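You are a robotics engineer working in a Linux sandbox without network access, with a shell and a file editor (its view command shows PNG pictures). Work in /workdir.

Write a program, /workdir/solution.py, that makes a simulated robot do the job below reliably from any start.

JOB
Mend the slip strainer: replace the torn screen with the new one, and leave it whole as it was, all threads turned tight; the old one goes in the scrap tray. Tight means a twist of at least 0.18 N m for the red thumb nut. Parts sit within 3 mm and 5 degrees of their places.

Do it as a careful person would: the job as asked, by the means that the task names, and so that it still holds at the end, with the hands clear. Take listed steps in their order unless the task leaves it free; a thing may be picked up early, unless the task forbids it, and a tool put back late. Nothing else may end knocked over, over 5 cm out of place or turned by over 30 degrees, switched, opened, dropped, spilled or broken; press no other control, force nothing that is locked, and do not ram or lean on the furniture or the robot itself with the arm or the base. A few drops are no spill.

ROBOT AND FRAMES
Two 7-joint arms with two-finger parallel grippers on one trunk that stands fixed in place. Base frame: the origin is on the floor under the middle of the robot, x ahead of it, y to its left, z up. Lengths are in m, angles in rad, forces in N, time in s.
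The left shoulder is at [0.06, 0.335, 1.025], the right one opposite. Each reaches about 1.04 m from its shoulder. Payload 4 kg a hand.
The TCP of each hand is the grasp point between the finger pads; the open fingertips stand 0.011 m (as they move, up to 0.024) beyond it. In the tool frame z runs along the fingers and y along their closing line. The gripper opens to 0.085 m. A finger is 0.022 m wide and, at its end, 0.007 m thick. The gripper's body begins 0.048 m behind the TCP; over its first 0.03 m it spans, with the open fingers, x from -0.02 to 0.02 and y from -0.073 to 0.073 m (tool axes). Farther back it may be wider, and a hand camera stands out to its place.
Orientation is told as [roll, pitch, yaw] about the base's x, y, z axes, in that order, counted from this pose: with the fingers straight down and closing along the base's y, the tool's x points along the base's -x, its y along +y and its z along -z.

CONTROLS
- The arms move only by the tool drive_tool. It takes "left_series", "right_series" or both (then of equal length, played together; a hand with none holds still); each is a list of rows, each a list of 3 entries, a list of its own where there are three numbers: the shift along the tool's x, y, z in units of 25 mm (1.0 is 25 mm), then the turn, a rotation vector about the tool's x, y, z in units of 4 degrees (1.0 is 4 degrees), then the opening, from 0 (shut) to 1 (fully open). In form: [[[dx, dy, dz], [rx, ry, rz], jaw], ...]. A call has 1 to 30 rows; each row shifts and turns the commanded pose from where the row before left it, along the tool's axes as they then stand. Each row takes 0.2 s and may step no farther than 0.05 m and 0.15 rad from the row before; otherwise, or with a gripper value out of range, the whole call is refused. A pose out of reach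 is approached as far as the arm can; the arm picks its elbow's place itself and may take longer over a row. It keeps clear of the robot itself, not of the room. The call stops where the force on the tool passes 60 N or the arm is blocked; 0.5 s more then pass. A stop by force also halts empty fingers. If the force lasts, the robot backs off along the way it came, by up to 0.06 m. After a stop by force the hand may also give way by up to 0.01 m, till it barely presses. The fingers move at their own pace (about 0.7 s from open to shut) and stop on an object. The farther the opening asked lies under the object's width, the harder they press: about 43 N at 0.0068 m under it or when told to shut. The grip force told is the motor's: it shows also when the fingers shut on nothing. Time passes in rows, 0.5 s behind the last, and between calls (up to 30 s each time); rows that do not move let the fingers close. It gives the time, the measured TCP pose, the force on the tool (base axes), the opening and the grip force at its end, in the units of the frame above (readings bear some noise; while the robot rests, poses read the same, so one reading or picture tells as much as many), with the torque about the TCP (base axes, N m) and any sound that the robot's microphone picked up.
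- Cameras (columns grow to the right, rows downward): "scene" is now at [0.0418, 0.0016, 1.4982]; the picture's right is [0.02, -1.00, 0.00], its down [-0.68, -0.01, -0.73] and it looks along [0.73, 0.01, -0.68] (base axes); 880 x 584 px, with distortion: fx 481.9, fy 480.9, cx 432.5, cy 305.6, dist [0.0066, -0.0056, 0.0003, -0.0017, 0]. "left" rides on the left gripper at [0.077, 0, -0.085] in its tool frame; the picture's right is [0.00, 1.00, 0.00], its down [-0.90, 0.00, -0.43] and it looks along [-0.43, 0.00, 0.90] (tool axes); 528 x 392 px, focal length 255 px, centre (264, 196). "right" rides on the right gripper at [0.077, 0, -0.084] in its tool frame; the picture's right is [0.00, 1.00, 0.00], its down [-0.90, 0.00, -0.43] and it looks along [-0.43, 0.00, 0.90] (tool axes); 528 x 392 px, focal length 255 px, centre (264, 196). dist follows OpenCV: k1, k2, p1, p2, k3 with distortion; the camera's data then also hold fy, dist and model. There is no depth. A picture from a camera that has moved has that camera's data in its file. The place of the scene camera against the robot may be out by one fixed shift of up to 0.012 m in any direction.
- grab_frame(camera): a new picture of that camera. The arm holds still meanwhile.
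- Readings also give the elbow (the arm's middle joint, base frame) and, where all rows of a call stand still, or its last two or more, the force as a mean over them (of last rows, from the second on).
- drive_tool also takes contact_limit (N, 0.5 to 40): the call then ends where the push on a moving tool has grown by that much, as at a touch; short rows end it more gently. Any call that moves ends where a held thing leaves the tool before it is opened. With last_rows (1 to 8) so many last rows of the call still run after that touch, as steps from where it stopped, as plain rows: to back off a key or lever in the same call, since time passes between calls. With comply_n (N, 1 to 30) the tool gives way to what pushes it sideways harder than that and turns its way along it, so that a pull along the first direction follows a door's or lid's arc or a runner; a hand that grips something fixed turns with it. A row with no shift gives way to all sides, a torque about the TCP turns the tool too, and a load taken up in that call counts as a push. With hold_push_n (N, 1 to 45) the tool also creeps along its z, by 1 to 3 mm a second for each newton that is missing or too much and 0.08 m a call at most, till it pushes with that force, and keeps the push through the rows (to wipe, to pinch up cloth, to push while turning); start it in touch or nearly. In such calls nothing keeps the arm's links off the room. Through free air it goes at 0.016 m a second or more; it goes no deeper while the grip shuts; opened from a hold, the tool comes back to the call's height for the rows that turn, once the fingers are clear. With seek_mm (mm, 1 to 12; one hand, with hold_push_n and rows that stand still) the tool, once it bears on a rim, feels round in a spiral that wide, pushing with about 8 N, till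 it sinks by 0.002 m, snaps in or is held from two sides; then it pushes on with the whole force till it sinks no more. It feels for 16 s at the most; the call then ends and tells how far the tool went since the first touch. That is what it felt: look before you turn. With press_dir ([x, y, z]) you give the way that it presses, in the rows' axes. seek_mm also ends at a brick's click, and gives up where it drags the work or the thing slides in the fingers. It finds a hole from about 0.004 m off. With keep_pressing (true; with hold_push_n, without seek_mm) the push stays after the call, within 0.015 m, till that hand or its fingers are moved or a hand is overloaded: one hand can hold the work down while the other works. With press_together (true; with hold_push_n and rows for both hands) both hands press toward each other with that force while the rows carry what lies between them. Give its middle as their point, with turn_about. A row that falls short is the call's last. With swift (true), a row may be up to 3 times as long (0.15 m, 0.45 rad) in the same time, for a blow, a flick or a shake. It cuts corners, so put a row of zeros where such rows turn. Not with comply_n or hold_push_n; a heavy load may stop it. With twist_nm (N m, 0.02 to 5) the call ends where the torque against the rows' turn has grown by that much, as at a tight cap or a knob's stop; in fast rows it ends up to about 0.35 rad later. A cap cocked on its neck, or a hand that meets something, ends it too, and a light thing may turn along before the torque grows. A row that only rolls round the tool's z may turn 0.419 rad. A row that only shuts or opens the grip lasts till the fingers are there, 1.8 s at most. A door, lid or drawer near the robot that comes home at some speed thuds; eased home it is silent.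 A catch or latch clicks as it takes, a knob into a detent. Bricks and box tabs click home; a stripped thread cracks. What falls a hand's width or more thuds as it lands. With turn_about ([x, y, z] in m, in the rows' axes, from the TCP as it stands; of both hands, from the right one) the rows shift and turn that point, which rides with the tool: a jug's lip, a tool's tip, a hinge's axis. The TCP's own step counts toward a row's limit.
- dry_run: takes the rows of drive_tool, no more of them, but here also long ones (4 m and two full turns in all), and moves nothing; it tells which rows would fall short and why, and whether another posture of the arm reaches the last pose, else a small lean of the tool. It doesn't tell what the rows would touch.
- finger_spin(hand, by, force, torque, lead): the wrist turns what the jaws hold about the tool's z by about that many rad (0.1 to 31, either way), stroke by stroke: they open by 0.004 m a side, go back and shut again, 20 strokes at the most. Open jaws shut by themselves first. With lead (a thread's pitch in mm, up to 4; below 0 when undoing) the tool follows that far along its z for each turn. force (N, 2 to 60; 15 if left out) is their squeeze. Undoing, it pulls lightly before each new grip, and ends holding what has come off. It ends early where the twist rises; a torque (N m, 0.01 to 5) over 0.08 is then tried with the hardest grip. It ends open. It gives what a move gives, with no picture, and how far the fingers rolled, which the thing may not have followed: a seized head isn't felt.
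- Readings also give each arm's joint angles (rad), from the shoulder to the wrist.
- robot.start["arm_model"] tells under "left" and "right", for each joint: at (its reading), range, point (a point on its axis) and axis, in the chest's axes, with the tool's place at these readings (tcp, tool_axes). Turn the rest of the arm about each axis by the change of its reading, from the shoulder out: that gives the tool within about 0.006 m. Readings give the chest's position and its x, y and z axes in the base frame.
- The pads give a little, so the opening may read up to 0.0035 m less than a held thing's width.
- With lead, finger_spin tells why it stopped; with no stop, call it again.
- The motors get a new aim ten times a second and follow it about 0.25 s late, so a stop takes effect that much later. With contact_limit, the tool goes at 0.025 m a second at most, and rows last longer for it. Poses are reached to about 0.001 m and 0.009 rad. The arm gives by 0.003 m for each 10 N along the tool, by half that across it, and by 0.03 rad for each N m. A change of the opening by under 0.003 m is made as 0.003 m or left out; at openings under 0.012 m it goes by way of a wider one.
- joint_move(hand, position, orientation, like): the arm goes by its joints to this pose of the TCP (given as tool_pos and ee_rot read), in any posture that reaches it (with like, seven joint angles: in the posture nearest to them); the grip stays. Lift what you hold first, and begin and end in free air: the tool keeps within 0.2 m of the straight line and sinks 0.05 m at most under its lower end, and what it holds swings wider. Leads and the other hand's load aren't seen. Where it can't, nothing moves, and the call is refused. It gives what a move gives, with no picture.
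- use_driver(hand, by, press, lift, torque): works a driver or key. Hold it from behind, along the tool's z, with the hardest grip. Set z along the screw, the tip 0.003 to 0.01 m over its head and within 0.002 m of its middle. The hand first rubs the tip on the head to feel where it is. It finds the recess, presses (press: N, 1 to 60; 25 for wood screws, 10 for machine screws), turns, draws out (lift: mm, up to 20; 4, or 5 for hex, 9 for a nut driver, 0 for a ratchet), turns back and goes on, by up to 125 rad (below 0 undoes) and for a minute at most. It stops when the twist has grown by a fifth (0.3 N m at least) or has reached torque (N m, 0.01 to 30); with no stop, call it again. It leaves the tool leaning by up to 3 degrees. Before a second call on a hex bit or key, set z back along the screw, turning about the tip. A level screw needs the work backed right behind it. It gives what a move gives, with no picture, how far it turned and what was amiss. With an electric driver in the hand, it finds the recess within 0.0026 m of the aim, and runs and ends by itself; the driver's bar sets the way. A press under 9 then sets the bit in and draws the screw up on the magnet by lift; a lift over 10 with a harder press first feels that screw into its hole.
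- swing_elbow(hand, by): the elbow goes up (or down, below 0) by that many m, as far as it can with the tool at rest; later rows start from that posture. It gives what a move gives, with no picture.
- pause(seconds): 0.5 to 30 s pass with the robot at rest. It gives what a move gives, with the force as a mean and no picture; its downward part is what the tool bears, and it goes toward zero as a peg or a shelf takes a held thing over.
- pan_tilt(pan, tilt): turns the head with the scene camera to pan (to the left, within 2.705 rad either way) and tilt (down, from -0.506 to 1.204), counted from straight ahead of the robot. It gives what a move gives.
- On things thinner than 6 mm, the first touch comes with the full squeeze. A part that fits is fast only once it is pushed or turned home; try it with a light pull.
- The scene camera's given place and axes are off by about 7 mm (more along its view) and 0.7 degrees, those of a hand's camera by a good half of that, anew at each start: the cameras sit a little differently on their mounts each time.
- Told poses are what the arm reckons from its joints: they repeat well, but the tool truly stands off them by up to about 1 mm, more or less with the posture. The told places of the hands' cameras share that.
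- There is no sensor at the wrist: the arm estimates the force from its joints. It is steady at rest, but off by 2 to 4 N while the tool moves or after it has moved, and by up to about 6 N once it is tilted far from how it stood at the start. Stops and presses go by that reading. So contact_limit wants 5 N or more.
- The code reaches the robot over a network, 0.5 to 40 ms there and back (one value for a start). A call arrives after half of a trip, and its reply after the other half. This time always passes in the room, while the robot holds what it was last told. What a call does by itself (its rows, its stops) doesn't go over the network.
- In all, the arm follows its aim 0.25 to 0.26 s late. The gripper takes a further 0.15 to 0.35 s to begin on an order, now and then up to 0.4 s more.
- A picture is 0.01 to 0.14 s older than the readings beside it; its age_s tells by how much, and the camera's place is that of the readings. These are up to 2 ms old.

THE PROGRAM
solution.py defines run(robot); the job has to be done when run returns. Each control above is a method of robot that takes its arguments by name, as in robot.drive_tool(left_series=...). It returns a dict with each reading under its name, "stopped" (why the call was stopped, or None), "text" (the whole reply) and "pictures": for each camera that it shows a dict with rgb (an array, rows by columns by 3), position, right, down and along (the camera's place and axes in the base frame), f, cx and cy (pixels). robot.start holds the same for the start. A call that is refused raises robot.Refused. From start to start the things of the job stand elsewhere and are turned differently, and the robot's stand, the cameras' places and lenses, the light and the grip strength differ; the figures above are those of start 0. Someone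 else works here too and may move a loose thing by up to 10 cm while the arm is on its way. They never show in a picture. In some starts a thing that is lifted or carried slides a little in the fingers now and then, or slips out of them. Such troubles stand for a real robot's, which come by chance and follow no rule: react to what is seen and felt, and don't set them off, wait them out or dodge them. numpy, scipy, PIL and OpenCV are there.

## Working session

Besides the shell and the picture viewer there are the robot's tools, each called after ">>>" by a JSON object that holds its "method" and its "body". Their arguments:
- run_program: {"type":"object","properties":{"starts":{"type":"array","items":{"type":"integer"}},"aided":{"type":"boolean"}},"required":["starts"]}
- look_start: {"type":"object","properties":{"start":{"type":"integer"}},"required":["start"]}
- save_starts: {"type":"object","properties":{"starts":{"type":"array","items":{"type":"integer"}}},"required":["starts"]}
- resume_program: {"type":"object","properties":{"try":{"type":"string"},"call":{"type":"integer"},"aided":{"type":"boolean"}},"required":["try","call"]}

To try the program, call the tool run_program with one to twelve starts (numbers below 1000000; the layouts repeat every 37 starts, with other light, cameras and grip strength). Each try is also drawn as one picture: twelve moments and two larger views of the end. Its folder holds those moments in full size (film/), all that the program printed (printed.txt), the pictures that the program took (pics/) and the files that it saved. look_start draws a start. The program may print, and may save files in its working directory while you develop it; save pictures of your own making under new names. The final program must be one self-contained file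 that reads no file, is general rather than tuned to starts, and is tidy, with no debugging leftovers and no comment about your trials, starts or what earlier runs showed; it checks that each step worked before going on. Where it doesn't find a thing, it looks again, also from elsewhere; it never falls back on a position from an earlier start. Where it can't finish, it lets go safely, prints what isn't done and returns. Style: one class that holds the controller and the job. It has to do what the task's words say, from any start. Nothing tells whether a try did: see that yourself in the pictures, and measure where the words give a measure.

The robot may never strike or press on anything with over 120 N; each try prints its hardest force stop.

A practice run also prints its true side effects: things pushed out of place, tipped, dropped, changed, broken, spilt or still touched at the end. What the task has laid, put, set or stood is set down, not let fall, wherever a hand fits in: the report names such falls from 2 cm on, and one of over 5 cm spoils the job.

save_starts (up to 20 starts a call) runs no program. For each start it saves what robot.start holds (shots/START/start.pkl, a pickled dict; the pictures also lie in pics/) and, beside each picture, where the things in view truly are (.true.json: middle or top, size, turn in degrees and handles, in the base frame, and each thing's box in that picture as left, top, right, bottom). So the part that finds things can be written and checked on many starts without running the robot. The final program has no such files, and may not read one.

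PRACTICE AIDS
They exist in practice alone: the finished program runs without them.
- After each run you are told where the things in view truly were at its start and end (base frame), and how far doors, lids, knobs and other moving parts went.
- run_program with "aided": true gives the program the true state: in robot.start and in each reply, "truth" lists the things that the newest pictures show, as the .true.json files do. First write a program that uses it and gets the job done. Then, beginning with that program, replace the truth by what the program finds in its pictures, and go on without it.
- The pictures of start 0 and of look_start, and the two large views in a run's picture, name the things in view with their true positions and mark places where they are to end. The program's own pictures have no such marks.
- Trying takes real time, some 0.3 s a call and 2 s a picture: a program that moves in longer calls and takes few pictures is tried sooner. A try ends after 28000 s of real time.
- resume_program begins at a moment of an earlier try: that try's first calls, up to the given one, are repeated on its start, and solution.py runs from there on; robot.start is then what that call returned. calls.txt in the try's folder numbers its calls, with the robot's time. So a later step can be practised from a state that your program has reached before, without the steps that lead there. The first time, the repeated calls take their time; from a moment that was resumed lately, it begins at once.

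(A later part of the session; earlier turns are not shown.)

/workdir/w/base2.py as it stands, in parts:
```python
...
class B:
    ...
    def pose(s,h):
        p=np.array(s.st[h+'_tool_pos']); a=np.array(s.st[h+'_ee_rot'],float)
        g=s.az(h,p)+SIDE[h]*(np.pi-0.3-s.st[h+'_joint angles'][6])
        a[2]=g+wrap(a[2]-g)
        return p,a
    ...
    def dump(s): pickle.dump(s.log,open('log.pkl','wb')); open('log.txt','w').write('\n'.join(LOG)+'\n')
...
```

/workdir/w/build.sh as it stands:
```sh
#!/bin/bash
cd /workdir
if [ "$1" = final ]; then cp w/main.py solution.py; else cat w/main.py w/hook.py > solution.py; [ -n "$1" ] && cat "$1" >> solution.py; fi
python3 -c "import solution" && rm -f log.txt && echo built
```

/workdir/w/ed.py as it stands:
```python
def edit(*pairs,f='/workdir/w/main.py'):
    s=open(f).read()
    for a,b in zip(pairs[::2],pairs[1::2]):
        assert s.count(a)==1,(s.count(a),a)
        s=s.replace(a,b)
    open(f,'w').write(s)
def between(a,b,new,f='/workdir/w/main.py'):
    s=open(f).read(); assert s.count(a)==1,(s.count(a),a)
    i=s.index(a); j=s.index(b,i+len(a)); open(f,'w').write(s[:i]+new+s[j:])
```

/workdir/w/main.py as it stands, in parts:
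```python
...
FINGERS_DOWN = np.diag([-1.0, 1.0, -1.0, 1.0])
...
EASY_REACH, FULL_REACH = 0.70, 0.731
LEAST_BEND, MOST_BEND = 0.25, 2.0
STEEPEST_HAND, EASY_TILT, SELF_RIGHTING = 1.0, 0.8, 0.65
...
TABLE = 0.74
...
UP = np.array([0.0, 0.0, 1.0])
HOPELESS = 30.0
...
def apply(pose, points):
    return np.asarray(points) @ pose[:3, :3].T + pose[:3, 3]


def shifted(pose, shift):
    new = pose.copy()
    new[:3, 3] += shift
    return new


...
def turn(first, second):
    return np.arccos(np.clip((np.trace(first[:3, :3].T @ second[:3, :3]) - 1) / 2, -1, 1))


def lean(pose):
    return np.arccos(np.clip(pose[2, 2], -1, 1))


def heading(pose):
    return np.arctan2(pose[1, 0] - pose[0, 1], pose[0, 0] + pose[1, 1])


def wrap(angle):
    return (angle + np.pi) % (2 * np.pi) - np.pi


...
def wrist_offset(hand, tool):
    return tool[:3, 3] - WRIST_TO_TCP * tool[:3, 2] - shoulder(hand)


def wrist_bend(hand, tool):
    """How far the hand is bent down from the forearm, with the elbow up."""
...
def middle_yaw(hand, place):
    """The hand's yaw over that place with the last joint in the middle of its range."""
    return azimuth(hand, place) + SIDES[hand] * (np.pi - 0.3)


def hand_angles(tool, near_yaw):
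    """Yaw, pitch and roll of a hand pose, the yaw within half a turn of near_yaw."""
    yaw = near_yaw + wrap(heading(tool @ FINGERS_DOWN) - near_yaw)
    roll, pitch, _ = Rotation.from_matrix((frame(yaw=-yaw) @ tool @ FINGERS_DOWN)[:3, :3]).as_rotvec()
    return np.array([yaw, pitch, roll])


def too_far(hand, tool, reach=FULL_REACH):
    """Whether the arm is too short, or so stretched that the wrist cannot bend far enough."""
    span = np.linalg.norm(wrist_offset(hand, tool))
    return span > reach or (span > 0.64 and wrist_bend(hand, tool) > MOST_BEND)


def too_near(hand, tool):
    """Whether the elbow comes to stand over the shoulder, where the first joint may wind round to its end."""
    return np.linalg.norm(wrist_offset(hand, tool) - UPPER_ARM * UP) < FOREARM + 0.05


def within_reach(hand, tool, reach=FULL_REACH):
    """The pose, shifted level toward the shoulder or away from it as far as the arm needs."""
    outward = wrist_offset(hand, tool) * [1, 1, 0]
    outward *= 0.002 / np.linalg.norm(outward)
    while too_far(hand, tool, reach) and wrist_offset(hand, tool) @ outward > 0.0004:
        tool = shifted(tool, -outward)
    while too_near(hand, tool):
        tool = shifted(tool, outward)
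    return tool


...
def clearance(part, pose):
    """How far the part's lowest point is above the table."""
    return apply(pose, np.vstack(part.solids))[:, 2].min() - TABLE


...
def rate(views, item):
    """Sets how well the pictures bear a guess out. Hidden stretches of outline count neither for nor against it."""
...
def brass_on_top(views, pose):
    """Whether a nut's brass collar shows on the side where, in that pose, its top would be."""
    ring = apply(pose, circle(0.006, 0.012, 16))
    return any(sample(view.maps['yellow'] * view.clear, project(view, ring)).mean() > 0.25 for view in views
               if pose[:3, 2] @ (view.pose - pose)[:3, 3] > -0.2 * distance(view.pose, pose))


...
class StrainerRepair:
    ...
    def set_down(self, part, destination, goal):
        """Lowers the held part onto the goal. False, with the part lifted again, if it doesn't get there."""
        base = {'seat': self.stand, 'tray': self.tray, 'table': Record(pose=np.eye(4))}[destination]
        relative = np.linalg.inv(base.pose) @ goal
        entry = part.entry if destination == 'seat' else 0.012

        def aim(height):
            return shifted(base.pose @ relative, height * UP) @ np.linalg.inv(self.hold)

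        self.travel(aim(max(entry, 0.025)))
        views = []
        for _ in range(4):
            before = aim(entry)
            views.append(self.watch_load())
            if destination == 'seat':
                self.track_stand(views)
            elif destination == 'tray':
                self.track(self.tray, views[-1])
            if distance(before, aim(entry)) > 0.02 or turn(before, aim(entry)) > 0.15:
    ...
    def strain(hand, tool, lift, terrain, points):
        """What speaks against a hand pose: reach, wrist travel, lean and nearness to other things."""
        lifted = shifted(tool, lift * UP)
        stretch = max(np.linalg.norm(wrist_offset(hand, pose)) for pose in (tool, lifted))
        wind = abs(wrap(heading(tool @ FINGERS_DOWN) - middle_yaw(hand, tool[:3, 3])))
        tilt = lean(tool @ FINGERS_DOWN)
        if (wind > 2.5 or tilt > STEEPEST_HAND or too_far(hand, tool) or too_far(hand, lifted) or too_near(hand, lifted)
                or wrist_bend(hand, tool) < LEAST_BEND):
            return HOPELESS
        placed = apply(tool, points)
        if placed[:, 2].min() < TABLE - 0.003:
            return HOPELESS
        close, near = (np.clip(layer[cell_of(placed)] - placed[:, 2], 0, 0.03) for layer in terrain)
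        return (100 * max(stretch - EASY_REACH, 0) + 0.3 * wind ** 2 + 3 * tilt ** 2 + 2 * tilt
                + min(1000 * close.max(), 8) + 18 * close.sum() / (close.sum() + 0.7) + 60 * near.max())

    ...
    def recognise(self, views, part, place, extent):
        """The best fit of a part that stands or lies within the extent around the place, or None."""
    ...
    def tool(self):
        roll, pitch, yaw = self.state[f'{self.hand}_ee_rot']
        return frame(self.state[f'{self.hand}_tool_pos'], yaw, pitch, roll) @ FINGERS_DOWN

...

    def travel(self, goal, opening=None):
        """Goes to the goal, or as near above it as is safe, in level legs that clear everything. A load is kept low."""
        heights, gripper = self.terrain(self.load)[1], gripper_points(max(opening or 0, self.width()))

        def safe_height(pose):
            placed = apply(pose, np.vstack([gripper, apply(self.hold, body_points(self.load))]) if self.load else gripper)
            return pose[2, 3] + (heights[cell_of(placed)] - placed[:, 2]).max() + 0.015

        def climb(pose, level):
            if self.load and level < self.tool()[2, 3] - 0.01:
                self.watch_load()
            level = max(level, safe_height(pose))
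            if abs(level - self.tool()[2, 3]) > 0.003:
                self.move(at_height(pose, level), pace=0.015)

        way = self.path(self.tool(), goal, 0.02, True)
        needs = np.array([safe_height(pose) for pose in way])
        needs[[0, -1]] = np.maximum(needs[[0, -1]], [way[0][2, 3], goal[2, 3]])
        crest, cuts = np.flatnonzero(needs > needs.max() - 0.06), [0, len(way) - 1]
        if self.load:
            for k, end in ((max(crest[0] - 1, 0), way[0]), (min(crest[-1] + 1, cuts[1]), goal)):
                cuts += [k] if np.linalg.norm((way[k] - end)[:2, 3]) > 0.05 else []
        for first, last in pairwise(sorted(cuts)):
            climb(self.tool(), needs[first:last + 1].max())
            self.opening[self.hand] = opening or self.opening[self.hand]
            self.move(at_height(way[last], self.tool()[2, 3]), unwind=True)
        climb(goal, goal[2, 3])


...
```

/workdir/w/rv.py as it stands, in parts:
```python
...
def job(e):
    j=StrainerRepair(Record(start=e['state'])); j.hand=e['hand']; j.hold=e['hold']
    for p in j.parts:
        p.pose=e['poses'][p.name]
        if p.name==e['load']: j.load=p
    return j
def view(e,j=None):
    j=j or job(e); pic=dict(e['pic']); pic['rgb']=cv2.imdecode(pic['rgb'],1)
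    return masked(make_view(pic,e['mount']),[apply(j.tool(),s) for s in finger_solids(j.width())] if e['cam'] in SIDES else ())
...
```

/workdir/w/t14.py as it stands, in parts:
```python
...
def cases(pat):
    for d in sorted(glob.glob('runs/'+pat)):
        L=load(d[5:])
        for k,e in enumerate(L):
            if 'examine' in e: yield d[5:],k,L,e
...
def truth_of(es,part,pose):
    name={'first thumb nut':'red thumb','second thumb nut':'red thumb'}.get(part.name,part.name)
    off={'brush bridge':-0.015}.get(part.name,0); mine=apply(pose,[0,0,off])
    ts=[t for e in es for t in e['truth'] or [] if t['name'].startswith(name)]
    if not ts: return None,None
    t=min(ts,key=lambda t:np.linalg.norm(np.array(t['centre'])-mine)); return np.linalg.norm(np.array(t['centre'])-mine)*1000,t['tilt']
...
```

```bash
cd /workdir/w && python3 - <<'EOF'
from ed import *
edit('''        self.travel(aim(max(entry, 0.025)))
''','''        self.carry(aim(max(entry, 0.025)))
''','''    def travel(self, goal, opening=None):''','''    def carry(self, goal):
        """Takes the load to the goal. A nut is turned at the lower end of the way, where it would not fall far."""
        low, high = sorted((self.tool(), goal), key=lambda pose: pose[2, 3])
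        turning = shifted(high, (low - high)[:3, 3])
        if self.load in self.nuts and turn(low, high) > 0.6 and is_workable(self.hand, turning, 0.1):
            self.travel(turning)
        self.travel(goal)

    def travel(self, goal, opening=None):''',
'''        lifted = shifted(tool, lift * UP)
        stretch = max(np.linalg.norm(wrist_offset(hand, pose)) for pose in (tool, lifted))
        wind = abs(wrap(heading(tool @ FINGERS_DOWN) - middle_yaw(hand, tool[:3, 3])))
        tilt = lean(tool @ FINGERS_DOWN)
        if (wind > 2.5 or tilt > STEEPEST_HAND or too_far(hand, tool) or too_far(hand, lifted) or too_near(hand, lifted)
                or wrist_bend(hand, tool) < LEAST_BEND):
            return HOPELESS
        placed = apply(tool, points)
        if placed[:, 2].min() < TABLE - 0.003:
            return HOPELESS
''','''        if not is_workable(hand, tool, lift) or (placed := apply(tool, points))[:, 2].min() < TABLE - 0.003:
            return HOPELESS
        stretch = max(np.linalg.norm(wrist_offset(hand, pose)) for pose in (tool, shifted(tool, lift * UP)))
        wind, tilt = wrist_wind(hand, tool), lean(tool @ FINGERS_DOWN)
''',
'''def within_reach(hand, tool, reach=FULL_REACH):''','''def is_workable(hand, tool, lift):
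    """Whether the arm can take this pose and lift the hand from it by so much."""
    lifted = shifted(tool, lift * UP)
    return (wrist_wind(hand, tool) < 2.5 and lean(tool @ FINGERS_DOWN) < STEEPEST_HAND
            and wrist_bend(hand, tool) > LEAST_BEND
            and not (too_far(hand, tool) or too_far(hand, lifted) or too_near(hand, lifted)))


def within_reach(hand, tool, reach=FULL_REACH):''',
'''def hand_angles(tool, near_yaw):''','''def wrist_wind(hand, tool):
    """How far the last joint stands from the middle of its range."""
    return abs(wrap(heading(tool @ FINGERS_DOWN) - middle_yaw(hand, tool[:3, 3])))


def hand_angles(tool, near_yaw):''')
EOF
cd /workdir; w/build.sh w/exp2.py
```

```text
built
```

>>> {"method": "run_program", "body": {"starts": [1036,1037,1038,1039,1040,1041], "aided": true}}

```text
start 1036: the program ran to its end; ended at 721 s after 262 calls; force stops 0; side effects: none; picture: runs/021_start1036/film.png
truly, at the start (base frame, m): strainer stand middle [0.599, 0.046, 0.811], turned -90.0 degrees; new screen middle [0.769, 0.131, 0.76], turned 48.0 degrees; brush bridge middle [0.599, 0.046, 0.853], turned -90.0 degrees; red thumb nut middle [0.599, 0.131, 0.876], turned -90.0 degrees; red thumb nut middle [0.599, -0.039, 0.876], turned -90.0 degrees; torn screen middle [0.599, 0.046, 0.827], turned -90.0 degrees; mend scrap top [0.65, -0.228, 0.744], turned -90.0 degrees; square rod middle [0.605, 0.324, 0.781], turned -90.0 degrees; square rod middle [0.605, 0.36, 0.781], turned -90.0 degrees; square rod middle [0.605, 0.396, 0.781], turned -90.0 degrees; rod block middle [0.605, 0.36, 0.752], turned -90.0 degrees; scrap tray middle [0.65, -0.228, 0.754], turned -90.0 degrees
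truly, at the end (base frame, m): strainer stand middle [0.599, 0.046, 0.811], turned -90.0 degrees; new screen middle [0.769, 0.131, 0.76], turned 48.0 degrees; brush bridge middle [0.599, 0.046, 0.853], turned -90.0 degrees; red thumb nut middle [0.624, 0.114, 0.762], turned 149.0 degrees; red thumb nut middle [0.599, -0.039, 0.876], turned -90.0 degrees; torn screen middle [0.599, 0.046, 0.827], turned -90.0 degrees; mend scrap top [0.65, -0.228, 0.744], turned -90.0 degrees; scrap tray middle [0.65, -0.228, 0.754], turned -90.0 degrees; square rod middle [0.605, 0.396, 0.781], turned -90.0 degrees; square rod middle [0.605, 0.36, 0.781], turned -90.0 degrees; rod block middle [0.605, 0.36, 0.752], turned -90.0 degrees
Traceback (most recent call last):
  File "solution.py", line 1658, in run
    (globals().get('experiment') or StrainerRepair.run)(job)
    ~~~~~~~~~~~~~~~~~~~~~~~~~~~~~~~~~~~~~~~~~~~~~~~~~~~^^^^^
  File "solution.py", line 1720, in experiment
    tidy(j, nut)
    ~~~~^^^^^^^^
  File "solution.py", line 1688, in tidy
    j.find(part)
    ~~~~~~^^^^^^
  File "solution.py", line 1586, in outer
    r = inner(self, *a, **k)
  File "solution.py", line 1332, in find
    raise RuntimeError(f'the {part.name} is nowhere to be seen')
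RuntimeError: the first thumb nut is nowhere to be seen

calls 262 time 721 cpu 59

start 1037: the program ran to its end; ended at 663 s after 223 calls; force stops 0; side effects: none; picture: runs/021_start1037/film.png
truly, at the start (base frame, m): strainer stand middle [0.6, 0.117, 0.811], turned -95.0 degrees; new screen middle [0.764, 0.062, 0.76], turned -14.0 degrees; brush bridge middle [0.6, 0.117, 0.853], turned -95.0 degrees; red thumb nut middle [0.608, 0.202, 0.876], turned -95.0 degrees; red thumb nut middle [0.593, 0.033, 0.876], turned -95.0 degrees; torn screen middle [0.6, 0.117, 0.827], turned -95.0 degrees; mend scrap top [0.65, -0.228, 0.744], turned -90.0 degrees; square rod middle [0.605, 0.324, 0.781], turned -90.0 degrees; square rod middle [0.605, 0.36, 0.781], turned -90.0 degrees; square rod middle [0.605, 0.396, 0.781], turned -90.0 degrees; scrap tray middle [0.65, -0.228, 0.754], turned -90.0 degrees; rod block middle [0.605, 0.36, 0.752], turned -90.0 degrees
truly, at the end (base frame, m): strainer stand middle [0.6, 0.117, 0.811], turned -95.0 degrees; new screen middle [0.764, 0.062, 0.76], turned -14.0 degrees; brush bridge middle [0.6, 0.117, 0.853], turned -95.0 degrees; red thumb nut middle [0.608, 0.202, 0.876], turned -95.0 degrees; red thumb nut middle [0.605, -0.001, 0.752], turned 96.0 degrees; torn screen middle [0.6, 0.117, 0.827], turned -95.0 degrees; mend scrap top [0.65, -0.228, 0.744], turned -90.0 degrees; upturned bud vase middle [0.745, 0.36, 0.799], turned -90.0 degrees; chuck plate middle [0.72, 0.555, 0.753], turned -90.0 degrees; leaflet middle [0.975, 0.555, 0.873], turned -90.0 degrees; square rod middle [0.605, 0.396, 0.781], turned -90.0 degrees; bisque collar middle [0.745, 0.36, 0.755], turned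 -90.0 degrees; square rod middle [0.605, 0.36, 0.781], turned -90.0 degrees; square rod middle [0.605, 0.324, 0.781], turned -90.0 degrees; rod block middle [0.605, 0.36, 0.752], turned -90.0 degrees
Traceback (most recent call last):
  File "solution.py", line 1658, in run
    (globals().get('experiment') or StrainerRepair.run)(job)
    ~~~~~~~~~~~~~~~~~~~~~~~~~~~~~~~~~~~~~~~~~~~~~~~~~~~^^^^^
  File "solution.py", line 1720, in experiment
    tidy(j, nut)
    ~~~~^^^^^^^^
  File "solution.py", line 1688, in tidy
    j.find(part)
    ~~~~~~^^^^^^
  File "solution.py", line 1586, in outer
    r = inner(self, *a, **k)
  File "solution.py", line 1332, in find
    raise RuntimeError(f'the {part.name} is nowhere to be seen')
RuntimeError: the first thumb nut is nowhere to be seen

calls 223 time 663 cpu 55

start 1038: the program ran to its end; ended at 883 s after 327 calls; force stops 0; side effects: none; picture: runs/021_start1038/film.png
truly, at the start (base frame, m): strainer stand middle [0.649, 0.096, 0.811], turned -99.0 degrees; new screen middle [0.808, 0.193, 0.76], turned -176.0 degrees; brush bridge middle [0.649, 0.096, 0.853], turned -99.0 degrees; red thumb nut middle [0.662, 0.18, 0.876], turned -99.0 degrees; red thumb nut middle [0.636, 0.012, 0.876], turned -99.0 degrees; torn screen middle [0.649, 0.096, 0.827], turned -99.0 degrees; mend scrap top [0.7, -0.178, 0.744], turned -90.0 degrees; square rod middle [0.655, 0.374, 0.781], turned -90.0 degrees; square rod middle [0.655, 0.41, 0.781], turned -90.0 degrees; square rod middle [0.655, 0.446, 0.781], turned -90.0 degrees; rod block middle [0.655, 0.41, 0.752], turned -90.0 degrees; upturned bud vase middle [0.795, 0.41, 0.799], turned -90.0 degrees; scrap tray middle [0.7, -0.178, 0.754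], turned -90.0 degrees
truly, at the end (base frame, m): strainer stand middle [0.649, 0.096, 0.811], turned -99.0 degrees; new screen middle [0.808, 0.193, 0.76], turned -176.0 degrees; brush bridge middle [0.649, 0.096, 0.853], turned -99.0 degrees; red thumb nut middle [0.662, 0.18, 0.876], turned -99.0 degrees; red thumb nut middle [0.591, 0.05, 0.756], turned 51.0 degrees; torn screen middle [0.649, 0.096, 0.827], turned -99.0 degrees; mend scrap top [0.7, -0.178, 0.744], turned -90.0 degrees; scrap tray middle [0.7, -0.178, 0.754], turned -90.0 degrees; square rod middle [0.655, 0.446, 0.781], turned -90.0 degrees; square rod middle [0.655, 0.41, 0.781], turned -90.0 degrees
again the fingers missed the first thumb nut
Traceback (most recent call last):
  File "solution.py", line 1658, in run
    (globals().get('experiment') or StrainerRepair.run)(job)
    ~~~~~~~~~~~~~~~~~~~~~~~~~~~~~~~~~~~~~~~~~~~~~~~~~~~^^^^^
  File "solution.py", line 1720, in experiment
    tidy(j, nut)
    ~~~~^^^^^^^^
  File "solution.py", line 1688, in tidy
    j.find(part)
    ~~~~~~^^^^^^
  File "solution.py", line 1586, in outer
    r = inner(self, *a, **k)
  File "solution.py", line 1332, in find
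    raise RuntimeError(f'the {part.name} is nowhere to be seen')
RuntimeError: the first thumb nut is nowhere to be seen

calls 327 time 883 cpu 64

start 1039: the program ran to its end; ended at 588 s after 177 calls; force stops 0; side effects: mend nut on the floor; picture: runs/021_start1039/film.png
truly, at the start (base frame, m): strainer stand middle [0.685, -0.056, 0.811], turned -82.0 degrees; new screen middle [0.75, 0.18, 0.76], turned 20.0 degrees; brush bridge middle [0.685, -0.056, 0.853], turned -82.0 degrees; red thumb nut middle [0.673, 0.028, 0.876], turned -82.0 degrees; red thumb nut middle [0.698, -0.14, 0.876], turned -82.0 degrees; torn screen middle [0.685, -0.056, 0.827], turned -82.0 degrees; mend scrap top [0.65, -0.278, 0.744], turned -90.0 degrees; square rod middle [0.605, 0.274, 0.781], turned -90.0 degrees; square rod middle [0.605, 0.31, 0.781], turned -90.0 degrees; square rod middle [0.605, 0.346, 0.781], turned -90.0 degrees; rod block middle [0.605, 0.31, 0.752], turned -90.0 degrees; upturned bud vase middle [0.745, 0.31, 0.799], turned -90.0 degrees
truly, at the end (base frame, m): strainer stand middle [0.685, -0.056, 0.811], turned -82.0 degrees; new screen middle [0.75, 0.18, 0.76], turned 20.0 degrees; brush bridge middle [0.685, -0.056, 0.853], turned -82.0 degrees; red thumb nut middle [0.698, -0.14, 0.876], turned -81.0 degrees; torn screen middle [0.685, -0.056, 0.827], turned -82.0 degrees; mend scrap top [0.65, -0.278, 0.744], turned -90.0 degrees; chuck plate middle [0.72, 0.505, 0.753], turned -90.0 degrees; upturned bud vase middle [0.745, 0.31, 0.799], turned -90.0 degrees; leaflet middle [0.975, 0.505, 0.873], turned -90.0 degrees; square rod middle [0.605, 0.346, 0.781], turned -90.0 degrees; bisque collar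 middle [0.745, 0.31, 0.755], turned -90.0 degrees; square rod middle [0.605, 0.31, 0.781], turned -90.0 degrees; rod block middle [0.605, 0.31, 0.752], turned -90.0 degrees; square rod middle [0.605, 0.274, 0.781], turned -90.0 degrees
Traceback (most recent call last):
  File "solution.py", line 1658, in run
    (globals().get('experiment') or StrainerRepair.run)(job)
    ~~~~~~~~~~~~~~~~~~~~~~~~~~~~~~~~~~~~~~~~~~~~~~~~~~~^^^^^
  File "solution.py", line 1720, in experiment
    tidy(j, nut)
    ~~~~^^^^^^^^
  File "solution.py", line 1688, in tidy
    j.find(part)
    ~~~~~~^^^^^^
  File "solution.py", line 1586, in outer
    r = inner(self, *a, **k)
  File "solution.py", line 1332, in find
    raise RuntimeError(f'the {part.name} is nowhere to be seen')
RuntimeError: the first thumb nut is nowhere to be seen

calls 177 time 588 cpu 48

start 1040: the program ran to its end; ended at 626 s after 207 calls; force stops 0; side effects: none; picture: runs/021_start1040/film.png
truly, at the start (base frame, m): strainer stand middle [0.603, 0.025, 0.811], turned -75.0 degrees; new screen middle [0.718, 0.238, 0.76], turned 12.0 degrees; brush bridge middle [0.603, 0.025, 0.853], turned -75.0 degrees; red thumb nut middle [0.58, 0.107, 0.876], turned -75.0 degrees; red thumb nut middle [0.625, -0.057, 0.876], turned -75.0 degrees; torn screen middle [0.603, 0.025, 0.827], turned -75.0 degrees; mend scrap top [0.65, -0.228, 0.744], turned -90.0 degrees; square rod middle [0.605, 0.324, 0.781], turned -90.0 degrees; square rod middle [0.605, 0.36, 0.781], turned -90.0 degrees; square rod middle [0.605, 0.396, 0.781], turned -90.0 degrees; rod block middle [0.605, 0.36, 0.752], turned -90.0 degrees; upturned bud vase middle [0.745, 0.36, 0.799], turned -90.0 degrees; scrap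 tray middle [0.65, -0.228, 0.754], turned -90.0 degrees; bisque collar middle [0.745, 0.36, 0.755], turned -90.0 degrees
truly, at the end (base frame, m): strainer stand middle [0.602, 0.025, 0.811], turned -75.0 degrees; new screen middle [0.718, 0.238, 0.76], turned 12.0 degrees; brush bridge middle [0.602, 0.025, 0.853], turned -75.0 degrees; red thumb nut middle [0.578, 0.158, 0.748], turned -79.0 degrees; red thumb nut middle [0.624, -0.057, 0.876], turned -75.0 degrees; torn screen middle [0.602, 0.025, 0.827], turned -75.0 degrees; mend scrap top [0.65, -0.228, 0.744], turned -90.0 degrees; scrap tray middle [0.65, -0.228, 0.754], turned -90.0 degrees; square rod middle [0.605, 0.396, 0.781], turned -90.0 degrees; square rod middle [0.605, 0.36, 0.781], turned -90.0 degrees; rod block middle [0.605, 0.36, 0.752], turned -90.0 degrees; square rod middle [0.605, 0.324, 0.781], turned -90.0 degrees
Traceback (most recent call last):
  File "solution.py", line 1658, in run
    (globals().get('experiment') or StrainerRepair.run)(job)
    ~~~~~~~~~~~~~~~~~~~~~~~~~~~~~~~~~~~~~~~~~~~~~~~~~~~^^^^^
  File "solution.py", line 1720, in experiment
    tidy(j, nut)
    ~~~~^^^^^^^^
  File "solution.py", line 1688, in tidy
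    j.find(part)
    ~~~~~~^^^^^^
  File "solution.py", line 1586, in outer
    r = inner(self, *a, **k)
  File "solution.py", line 1332, in find
    raise RuntimeError(f'the {part.name} is nowhere to be seen')
RuntimeError: the first thumb nut is nowhere to be seen

calls 207 time 626 cpu 54

start 1041: the program ran to its end; ended at 1018 s after 397 calls; force stops 0; side effects: none; picture: runs/021_start1041/film.png
truly, at the start (base frame, m): strainer stand middle [0.633, 0.022, 0.811], turned -90.0 degrees; new screen middle [0.824, 0.179, 0.76], turned 33.0 degrees; brush bridge middle [0.633, 0.022, 0.853], turned -90.0 degrees; red thumb nut middle [0.634, 0.107, 0.876], turned -90.0 degrees; red thumb nut middle [0.633, -0.063, 0.876], turned -90.0 degrees; torn screen middle [0.633, 0.022, 0.827], turned -90.0 degrees; mend scrap top [0.724, -0.221, 0.744], turned 134.0 degrees; square rod middle [0.655, 0.274, 0.781], turned -90.0 degrees; square rod middle [0.655, 0.31, 0.781], turned -90.0 degrees; square rod middle [0.655, 0.346, 0.781], turned -90.0 degrees; rod block middle [0.655, 0.31, 0.752], turned -90.0 degrees
truly, at the end (base frame, m): strainer stand middle [0.633, 0.022, 0.811], turned -90.0 degrees; new screen middle [0.824, 0.179, 0.76], turned 33.0 degrees; brush bridge middle [0.633, 0.022, 0.853], turned -90.0 degrees; red thumb nut middle [0.642, 0.138, 0.755], turned -82.0 degrees; red thumb nut middle [0.633, -0.063, 0.876], turned -90.0 degrees; torn screen middle [0.633, 0.022, 0.827], turned -90.0 degrees; mend scrap top [0.724, -0.221, 0.744], turned 134.0 degrees; scrap tray middle [0.724, -0.221, 0.754], turned 134.0 degrees; leaflet middle [0.968, -0.155, 0.873], turned -89.0 degrees
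toss the left hand met something on its way down
toss the left hand met something on its way down
Traceback (most recent call last):
  File "solution.py", line 1658, in run
    (globals().get('experiment') or StrainerRepair.run)(job)
    ~~~~~~~~~~~~~~~~~~~~~~~~~~~~~~~~~~~~~~~~~~~~~~~~~~~^^^^^
  File "solution.py", line 1720, in experiment
    tidy(j, nut)
    ~~~~^^^^^^^^
  File "solution.py", line 1688, in tidy
    j.find(part)
    ~~~~~~^^^^^^
  File "solution.py", line 1586, in outer
    r = inner(self, *a, **k)
  File "solution.py", line 1332, in find
    raise RuntimeError(f'the {part.name} is nowhere to be seen')
RuntimeError: the first thumb nut is nowhere to be seen

calls 397 time 1018 cpu 79
```

```bash
cd /workdir; for s in 1036 1037 1038 1040 1041; do echo == $s; grep -n "TOSS\|= examine\|!! [a-z_]* Int\|= plan_righting\|> hand_over" runs/021_start$s/log.txt | cut -c1-170 | awk '/examine.*False/{f++; if(f>2) next} !/examine.*False/{f=0} {print}'; done
```

```text
== 1036
178:TOSS first thumb nut [0.6716 0.2164 0.9718 y-40 l48.7]
199:  = examine first thumb nut True [0.6581 0.1633 0.7480 y-10 l0.0] ERR [0.1, -0.7, 0.0] yaw -3.3 tilt 0 (2.3s)
214:  = examine first thumb nut True [0.6581 0.1635 0.7480 y-23 l0.0] ERR [0.1, -0.5, 0.0] yaw -15.8 tilt 0 (2.1s)
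254:TOSS first thumb nut [0.6722 0.2121 0.9791 y-173 l75.9]
275:  = examine first thumb nut True [0.6732 0.3539 0.7480 y-33 l0.0] ERR [0.2, -2.1, 0.0] yaw 0.5 tilt 0 (2.2s)
290:  = examine first thumb nut True [0.6724 0.3553 0.7480 y-33 l0.0] ERR [-0.6, -0.7, 0.0] yaw 1.0 tilt 0 (2.0s)
328:TOSS first thumb nut [0.6707 0.2162 0.9698 y-85 l47.7]
346:  = examine first thumb nut False [0.6707 0.2162 0.9698 y-85 l47.7] ERR [46.7, 102.2, 207.8] yaw -9.4 tilt 90 (2.0s)
359:  = examine first thumb nut False [0.6707 0.2162 0.9698 y-85 l47.7] ERR [46.7, 102.2, 207.8] yaw -9.4 tilt 90 (1.8s)
== 1037
173:TOSS first thumb nut [0.6153 -0.0856 0.8732 y24 l56.0]
194:  = examine first thumb nut True [0.6330 -0.1093 0.7480 y-34 l0.0] ERR [0.0, 0.7, 0.0] yaw 9.7 tilt 0 (2.2s)
209:  = examine first thumb nut True [0.6330 -0.1092 0.7480 y-42 l0.0] ERR [-0.0, 0.8, 0.0] yaw 2.4 tilt 0 (2.2s)
247:TOSS first thumb nut [0.6116 -0.0507 0.8022 y-34 l53.8]
264:  = examine first thumb nut False [0.6116 -0.0507 0.8022 y-34 l53.8] ERR [6.6, -49.7, 50.2] yaw 5.5 tilt 162 (2.2s)
277:  = examine first thumb nut False [0.6116 -0.0507 0.8022 y-34 l53.8] ERR [6.6, -49.7, 50.2] yaw 5.5 tilt 162 (2.2s)
== 1038
173:TOSS first thumb nut [0.6056 -0.0630 0.8701 y26 l48.1]
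189:  = examine first thumb nut True [0.5563 -0.0301 0.7480 y0 l180.0] ERR [-1.7, -0.1, 0.0] yaw 10.0 tilt 180 (2.3s)
207:  = examine first thumb nut True [0.5570 -0.0297 0.7480 y0 l180.0] ERR [-1.0, 0.3, 0.0] yaw 10.0 tilt 180 (2.2s)
214:    = plan_righting left lean 3.14 (0.6s)
247:    > hand_over first thumb nut
367:TOSS first thumb nut [0.6093 -0.0404 0.8794 y-169 l46.4]
383:  = examine first thumb nut True [0.5894 0.0494 0.7559 y-166 l11.7] ERR [-1.6, -0.6, -0.1] yaw 1.9 tilt 0 (2.0s)
398:  = examine first thumb nut True [0.5910 0.0498 0.7571 y147 l3.7] ERR [0.0, -0.2, 1.1] yaw -0.3 tilt 0 (2.0s)
431:    !! pick InterruptedError the fingers missed the first thumb nut
432:  !! advance InterruptedError the fingers missed the first thumb nut
448:  = examine first thumb nut False [0.5908 0.0507 0.7585 y146 l4.0] ERR [-0.2, 0.7, 2.5] yaw 5.4 tilt 0 (2.0s)
463:  = examine first thumb nut False [0.5908 0.0507 0.7585 y146 l4.0] ERR [-0.2, 0.7, 2.5] yaw 5.4 tilt 0 (2.0s)
== 1040
175:TOSS first thumb nut [0.5763 0.2055 0.8082 y94 l49.3]
191:  = examine first thumb nut True [0.5788 0.1586 0.7480 y0 l180.0] ERR [0.8, 0.6, 0.0] yaw -11.0 tilt 180 (2.3s)
208:  = examine first thumb nut False [0.5788 0.1586 0.7480 y0 l180.0] ERR [0.8, 0.6, 0.0] yaw -11.0 tilt 180 (2.3s)
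222:  = examine first thumb nut True [0.5786 0.1597 0.7480 y-90 l180.0] ERR [0.6, 1.7, 0.0] yaw -11.0 tilt 180 (2.2s)
239:  = examine first thumb nut False [0.5786 0.1597 0.7480 y-90 l180.0] ERR [0.6, 1.7, 0.0] yaw -11.0 tilt 180 (2.2s)
254:  = examine first thumb nut True [0.5787 0.1581 0.7480 y0 l180.0] ERR [0.7, 0.1, 0.0] yaw -11.0 tilt 180 (2.2s)
271:  = examine first thumb nut False [0.5787 0.1581 0.7480 y0 l180.0] ERR [0.7, 0.1, 0.0] yaw -11.0 tilt 180 (2.2s)
287:  = examine first thumb nut False [0.5787 0.1581 0.7480 y0 l180.0] ERR [0.7, 0.1, 0.0] yaw -11.0 tilt 180 (2.0s)
== 1041
179:TOSS first thumb nut [0.6609 0.1717 0.7982 y-89 l42.6]
196:  = examine first thumb nut True [0.6618 0.1293 0.7545 y-14 l147.3] ERR [-0.2, -0.7, -0.5] yaw -21.9 tilt 145 (2.2s)
211:  = examine first thumb nut True [0.6621 0.1289 0.7548 y-7 l146.5] ERR [0.1, -1.1, -0.2] yaw -15.1 tilt 145 (2.0s)
218:    = plan_righting left lean 3.06 (0.5s)
249:    > hand_over first thumb nut
387:TOSS first thumb nut [0.6604 0.1691 0.8133 y-89 l56.4]
403:  = examine first thumb nut True [0.6611 0.1638 0.7480 y-35 l0.0] ERR [0.1, -1.2, 0.0] yaw 8.8 tilt 0 (2.0s)
420:  = examine first thumb nut True [0.6612 0.1639 0.7480 y-40 l0.0] ERR [0.2, -1.1, 0.0] yaw 4.1 tilt 0 (2.0s)
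442:    !! close_in InterruptedError the left hand met something on its way down
443:  !! pick InterruptedError the left hand met something on its way down
458:  = examine first thumb nut True [0.6612 0.1638 0.7480 y-36 l0.0] ERR [0.2, -1.2, 0.0] yaw 8.0 tilt 0 (2.0s)
475:  = examine first thumb nut True [0.6610 0.1643 0.7480 y-41 l0.0] ERR [0.0, -0.7, 0.0] yaw 2.8 tilt 0 (2.0s)
497:    !! close_in InterruptedError the left hand met something on its way down
498:  !! pick InterruptedError the left hand met something on its way down
513:  = examine first thumb nut True [0.6610 0.1636 0.7480 y-34 l0.0] ERR [0.0, -1.4, 0.0] yaw 9.6 tilt 0 (2.0s)
530:  = examine first thumb nut True [0.6611 0.1642 0.7480 y-40 l0.0] ERR [0.1, -0.8, 0.0] yaw 4.1 tilt 0 (2.0s)
566:TOSS first thumb nut [0.6607 0.1692 0.8130 y-164 l53.0]
583:  = examine first thumb nut False [0.6607 0.1692 0.8130 y-164 l53.0] ERR [18.7, 31.2, 58.0] yaw 8.3 tilt 82 (2.0s)
596:  = examine first thumb nut False [0.6607 0.1692 0.8130 y-164 l53.0] ERR [18.7, 31.2, 58.0] yaw 8.3 tilt 82 (2.0s)
610:  = examine first thumb nut True [0.6413 0.1393 0.7542 y78 l81.5] ERR [-0.7, 1.3, -0.8] yaw -19.9 tilt 82 (2.0s)
627:  = examine first thumb nut False [0.6413 0.1393 0.7542 y78 l81.5] ERR [-0.7, 1.3, -0.8] yaw -19.9 tilt 82 (2.0s)
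641:  = examine first thumb nut False [0.6413 0.1393 0.7542 y78 l81.5] ERR [-0.7, 1.3, -0.8] yaw -19.9 tilt 82 (2.0s)
```

```bash
cd /workdir; cat > w/t20.py <<'EOF'
from t14 import *
import main as M, copy
out=[]
for d,k,L,e in cases(sys.argv[1]):
    x=e['examine']
    if 'nut' not in x['part']: continue
    j=job(e); part=next(p for p in j.parts if p.name==x['part']); es=L[k-x['count']+1:k+1]; views=[view(a) for a in es]
    seen=[]
    inner=M.fit
    def spy(vs,gs,*a,**kw):
        r=inner(vs,gs,*a,**kw); seen.extend((g,vs) for g in gs); return r
    M.fit=spy
    j.recognise(views,part,x['place'],x['extent']); M.fit=inner
    c=[]
    for g,vs in seen:
        if g.merit<0.12: continue
        per=[]
        for v in vs:
            h=copy.copy(g); rate([v],h); per.append((h.seen,h.agreement))
        c.append(dict(pose=g.pose,seen=g.seen,agr=g.agreement,merit=g.merit,per=per,truth=truth_of(es,part,g.pose),brass=brass_on_top(vs,g.pose),clear=clearance(part,g.pose),level=g.sigma[2]==0))
    out.append(dict(d=d,k=k,extent=x['extent'],c=c))
pickle.dump(out,open('w/cand_%s.pkl'%sys.argv[2],'wb'))
EOF
(OMP_NUM_THREADS=1 python3 w/t20.py '020_*' a > w/o1.txt 2>&1 &) ; (OMP_NUM_THREADS=1 python3 w/t20.py '021_*' b > w/o2.txt 2>&1 &); sed -n 398,432p runs/021_start1038/log.txt | grep -v "\. fit" | cut -c1-220; echo; sed -n 420,443p runs/021_start1041/log.txt | grep -v "\. fit" | cut -c1-220
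```

```text
  = examine first thumb nut True [0.5910 0.0498 0.7571 y147 l3.7] ERR [0.0, -0.2, 1.1] yaw -0.3 tilt 0 (2.0s)
> advance first thumb nut table
  > pick first thumb nut table
    = plan brush bridge table left lean 0.00 [0.7200 0.3000 0.7960 y180 l0.0] (0.3s)
    = plan first thumb nut table left lean 0.79 [0.5900 -0.0500 0.7480 y120 l0.0] (0.5s)
    > park
      #214 drive_ r16  t 616 [0.5525 0.0223 1.0409] [-0.    0.35 -2.52] F [0. 1. 0.] w 0.0853 j7 -0.33  
      #215 drive_ r29  t 622 [ 0.3614 -0.6005  1.0435] [-0.  -0.  -1.5] F [1. 1. 0.] w 0.0853 j7 1.83  
      #216 drive_ r3  t 624 [ 0.3601 -0.5993  1.0399] [ 0.  -0.  -1.5] F [1. 1. 1.] w 0.0853 j7 1.83  
    > close_in first thumb nut
      #217 drive_ l26  t 630 [0.5724 0.0432 1.0389] [ 0.09  0.8  -2.35] F [-1.  1.  1.] w 0.0447 j7 -1.77  
      #218 drive_ l12  t 633 [0.5726 0.0418 0.8994] [ 0.09  0.8  -2.35] F [-0.  0.  1.] w 0.0447 j7 -1.99  
      #219 look left (pic 53)
      = track first thumb nut True [0.5912 0.0501 0.7583 y147 l3.7] ERR [0.2, 0.1, 2.3] yaw -0.4 tilt 0 (0.0s)
      #220 drive_ l19 {'contact_limit': 8} t 637 [0.575  0.0384 0.8063] [ 0.09  0.8  -2.35] F [-0.  1.  0.] w 0.0447 j7 -2.11  
      #221 drive_ l3  t 638 [0.5755 0.0401 0.8065] [ 0.1   0.79 -2.34] F [-0.  0.  0.] w 0.0447 j7 -2.12  
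      #222 drive_ l3  t 640 [0.5755 0.04   0.8064] [ 0.09  0.8  -2.35] F [-0. -0.  1.] w 0.0447 j7 -2.11  
      #223 look left (pic 54)
      = track first thumb nut True [0.5908 0.0505 0.7597 y147 l3.9] ERR [-0.2, 0.5, 3.7] yaw -0.2 tilt 0 (0.0s)
      #224 drive_ l3  t 641 [0.5743 0.04   0.8078] [ 0.09  0.8  -2.35] F [ 1. -0.  1.] w 0.0447 j7 -2.12  
      #225 drive_ l6 {'contact_limit': 8} t 642 [0.5758 0.0387 0.7781] [ 0.09  0.8  -2.35] F [-0.  1.  0.] w 0.0447 j7 -2.15  
      #226 drive_ l3  t 644 [0.5758 0.039  0.7784] [ 0.1   0.79 -2.34] F [-0.  0. -0.] w 0.0447 j7 -2.15  
      #227 drive_ l3  t 645 [0.5762 0.0391 0.7776] [ 0.09  0.8  -2.35] F [-0. -0.  0.] w 0.0447 j7 -2.15  
      #228 look left (pic 55)
      = track first thumb nut True [0.5908 0.0507 0.7585 y146 l4.0] ERR [-0.2, 0.7, 2.5] yaw -0.6 tilt 0 (0.0s)
    = close_in True (0.3s)
    #229 drive_ l5  t 647 [0.5713 0.0326 0.786 ] [ 0.11  0.8  -2.34] F [-14.  -4.  16.] w 0.0000 j7 -2.15  
    #230 drive_ l5  t 650 [0.5715 0.0326 0.7861] [ 0.11  0.8  -2.34] F [-0.  0.  1.] w 0.0455 j7 -2.15  
    #231 drive_ l6  t 651 [0.5749 0.0403 0.8077] [ 0.09  0.8  -2.35] F [-0.  1.  0.] w 0.0455 j7 -2.11  
    #232 drive_ l4  t 653 [0.5698 0.0348 0.8163] [ 0.11  0.8  -2.34] F [-1.  1. -0.] w 0.0455 j7 -2.12  
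    !! pick InterruptedError the fingers missed the first thumb nut
  !! advance InterruptedError the fingers missed the first thumb nut

  = examine first thumb nut True [0.6612 0.1639 0.7480 y-40 l0.0] ERR [0.2, -1.1, 0.0] yaw 4.1 tilt 0 (2.0s)
> pick first thumb nut table
  = plan brush bridge table left lean 0.45 [0.7700 0.0700 0.7960 y-60 l0.0] (0.4s)
  = plan first thumb nut table left lean 0.00 [0.6600 0.1900 0.7480 y-30 l0.0] (0.5s)
  > close_in first thumb nut
    #225 drive_ l3  t 646 [0.6177 0.1759 0.9098] [0.   0.35 2.87] F [ 0. -3. -1.] w 0.0846 j7 0.01  
    #226 drive_ l12  t 648 [0.6608 0.1636 0.9095] [ 0.   -0.   -2.27] F [ 0. -1.  2.] w 0.0449 j7 -1.01  
    #227 drive_ l6  t 650 [0.6611 0.1645 0.8555] [ 0.   -0.   -2.27] F [ 0. -1.  0.] w 0.0449 j7 -0.99  
    #228 look left (pic 55)
    = track first thumb nut True [0.6612 0.1643 0.7480 y-42 l0.0] ERR [0.2, -0.7, 0.0] yaw 1.6 tilt 0 (0.2s)
    #229 drive_ l13 {'contact_limit': 8} t 654 [0.6612 0.1641 0.7957] [-0.   -0.   -2.31] F [ 0. -1.  1.] w 0.0449 j7 -0.94  
    #230 drive_ l3  t 655 [0.6612 0.1641 0.7958] [-0.   -0.   -2.31] F [ 0. -1.  1.] w 0.0449 j7 -0.94  
    #231 look left (pic 56)
    = track first thumb nut True [0.6614 0.1651 0.7480 y-44 l0.0] ERR [0.4, 0.1, 0.0] yaw 0.2 tilt 0 (0.3s)
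    #232 drive_ l3  t 656 [0.6613 0.1663 0.7951] [ 0.    0.   -2.33] F [ 0. -1.  1.] w 0.0449 j7 -0.92  
    #233 drive_ l3  t 657 [0.6616 0.1645 0.7956] [-0.   -0.   -2.34] F [ 1. -0.  1.] w 0.0449 j7 -0.92  
    #234 drive_ l7 {'contact_limit': 8} t 659 [0.6612 0.1647 0.7848] [ 0.    0.   -2.34] F [ 0. -1.  2.] w 0.0449 j7 -0.92 stopped in row 5 (left hand): the force on the tool changed by as much as was asked; the commande
    #235 drive_ l4  t 660 [0.6612 0.1645 0.7952] [-0.01 -0.   -2.34] F [ 0. -1.  1.] w 0.0449 j7 -0.92  
    !! close_in InterruptedError the left hand met something on its way down
  !! pick InterruptedError the left hand met something on its way down
```

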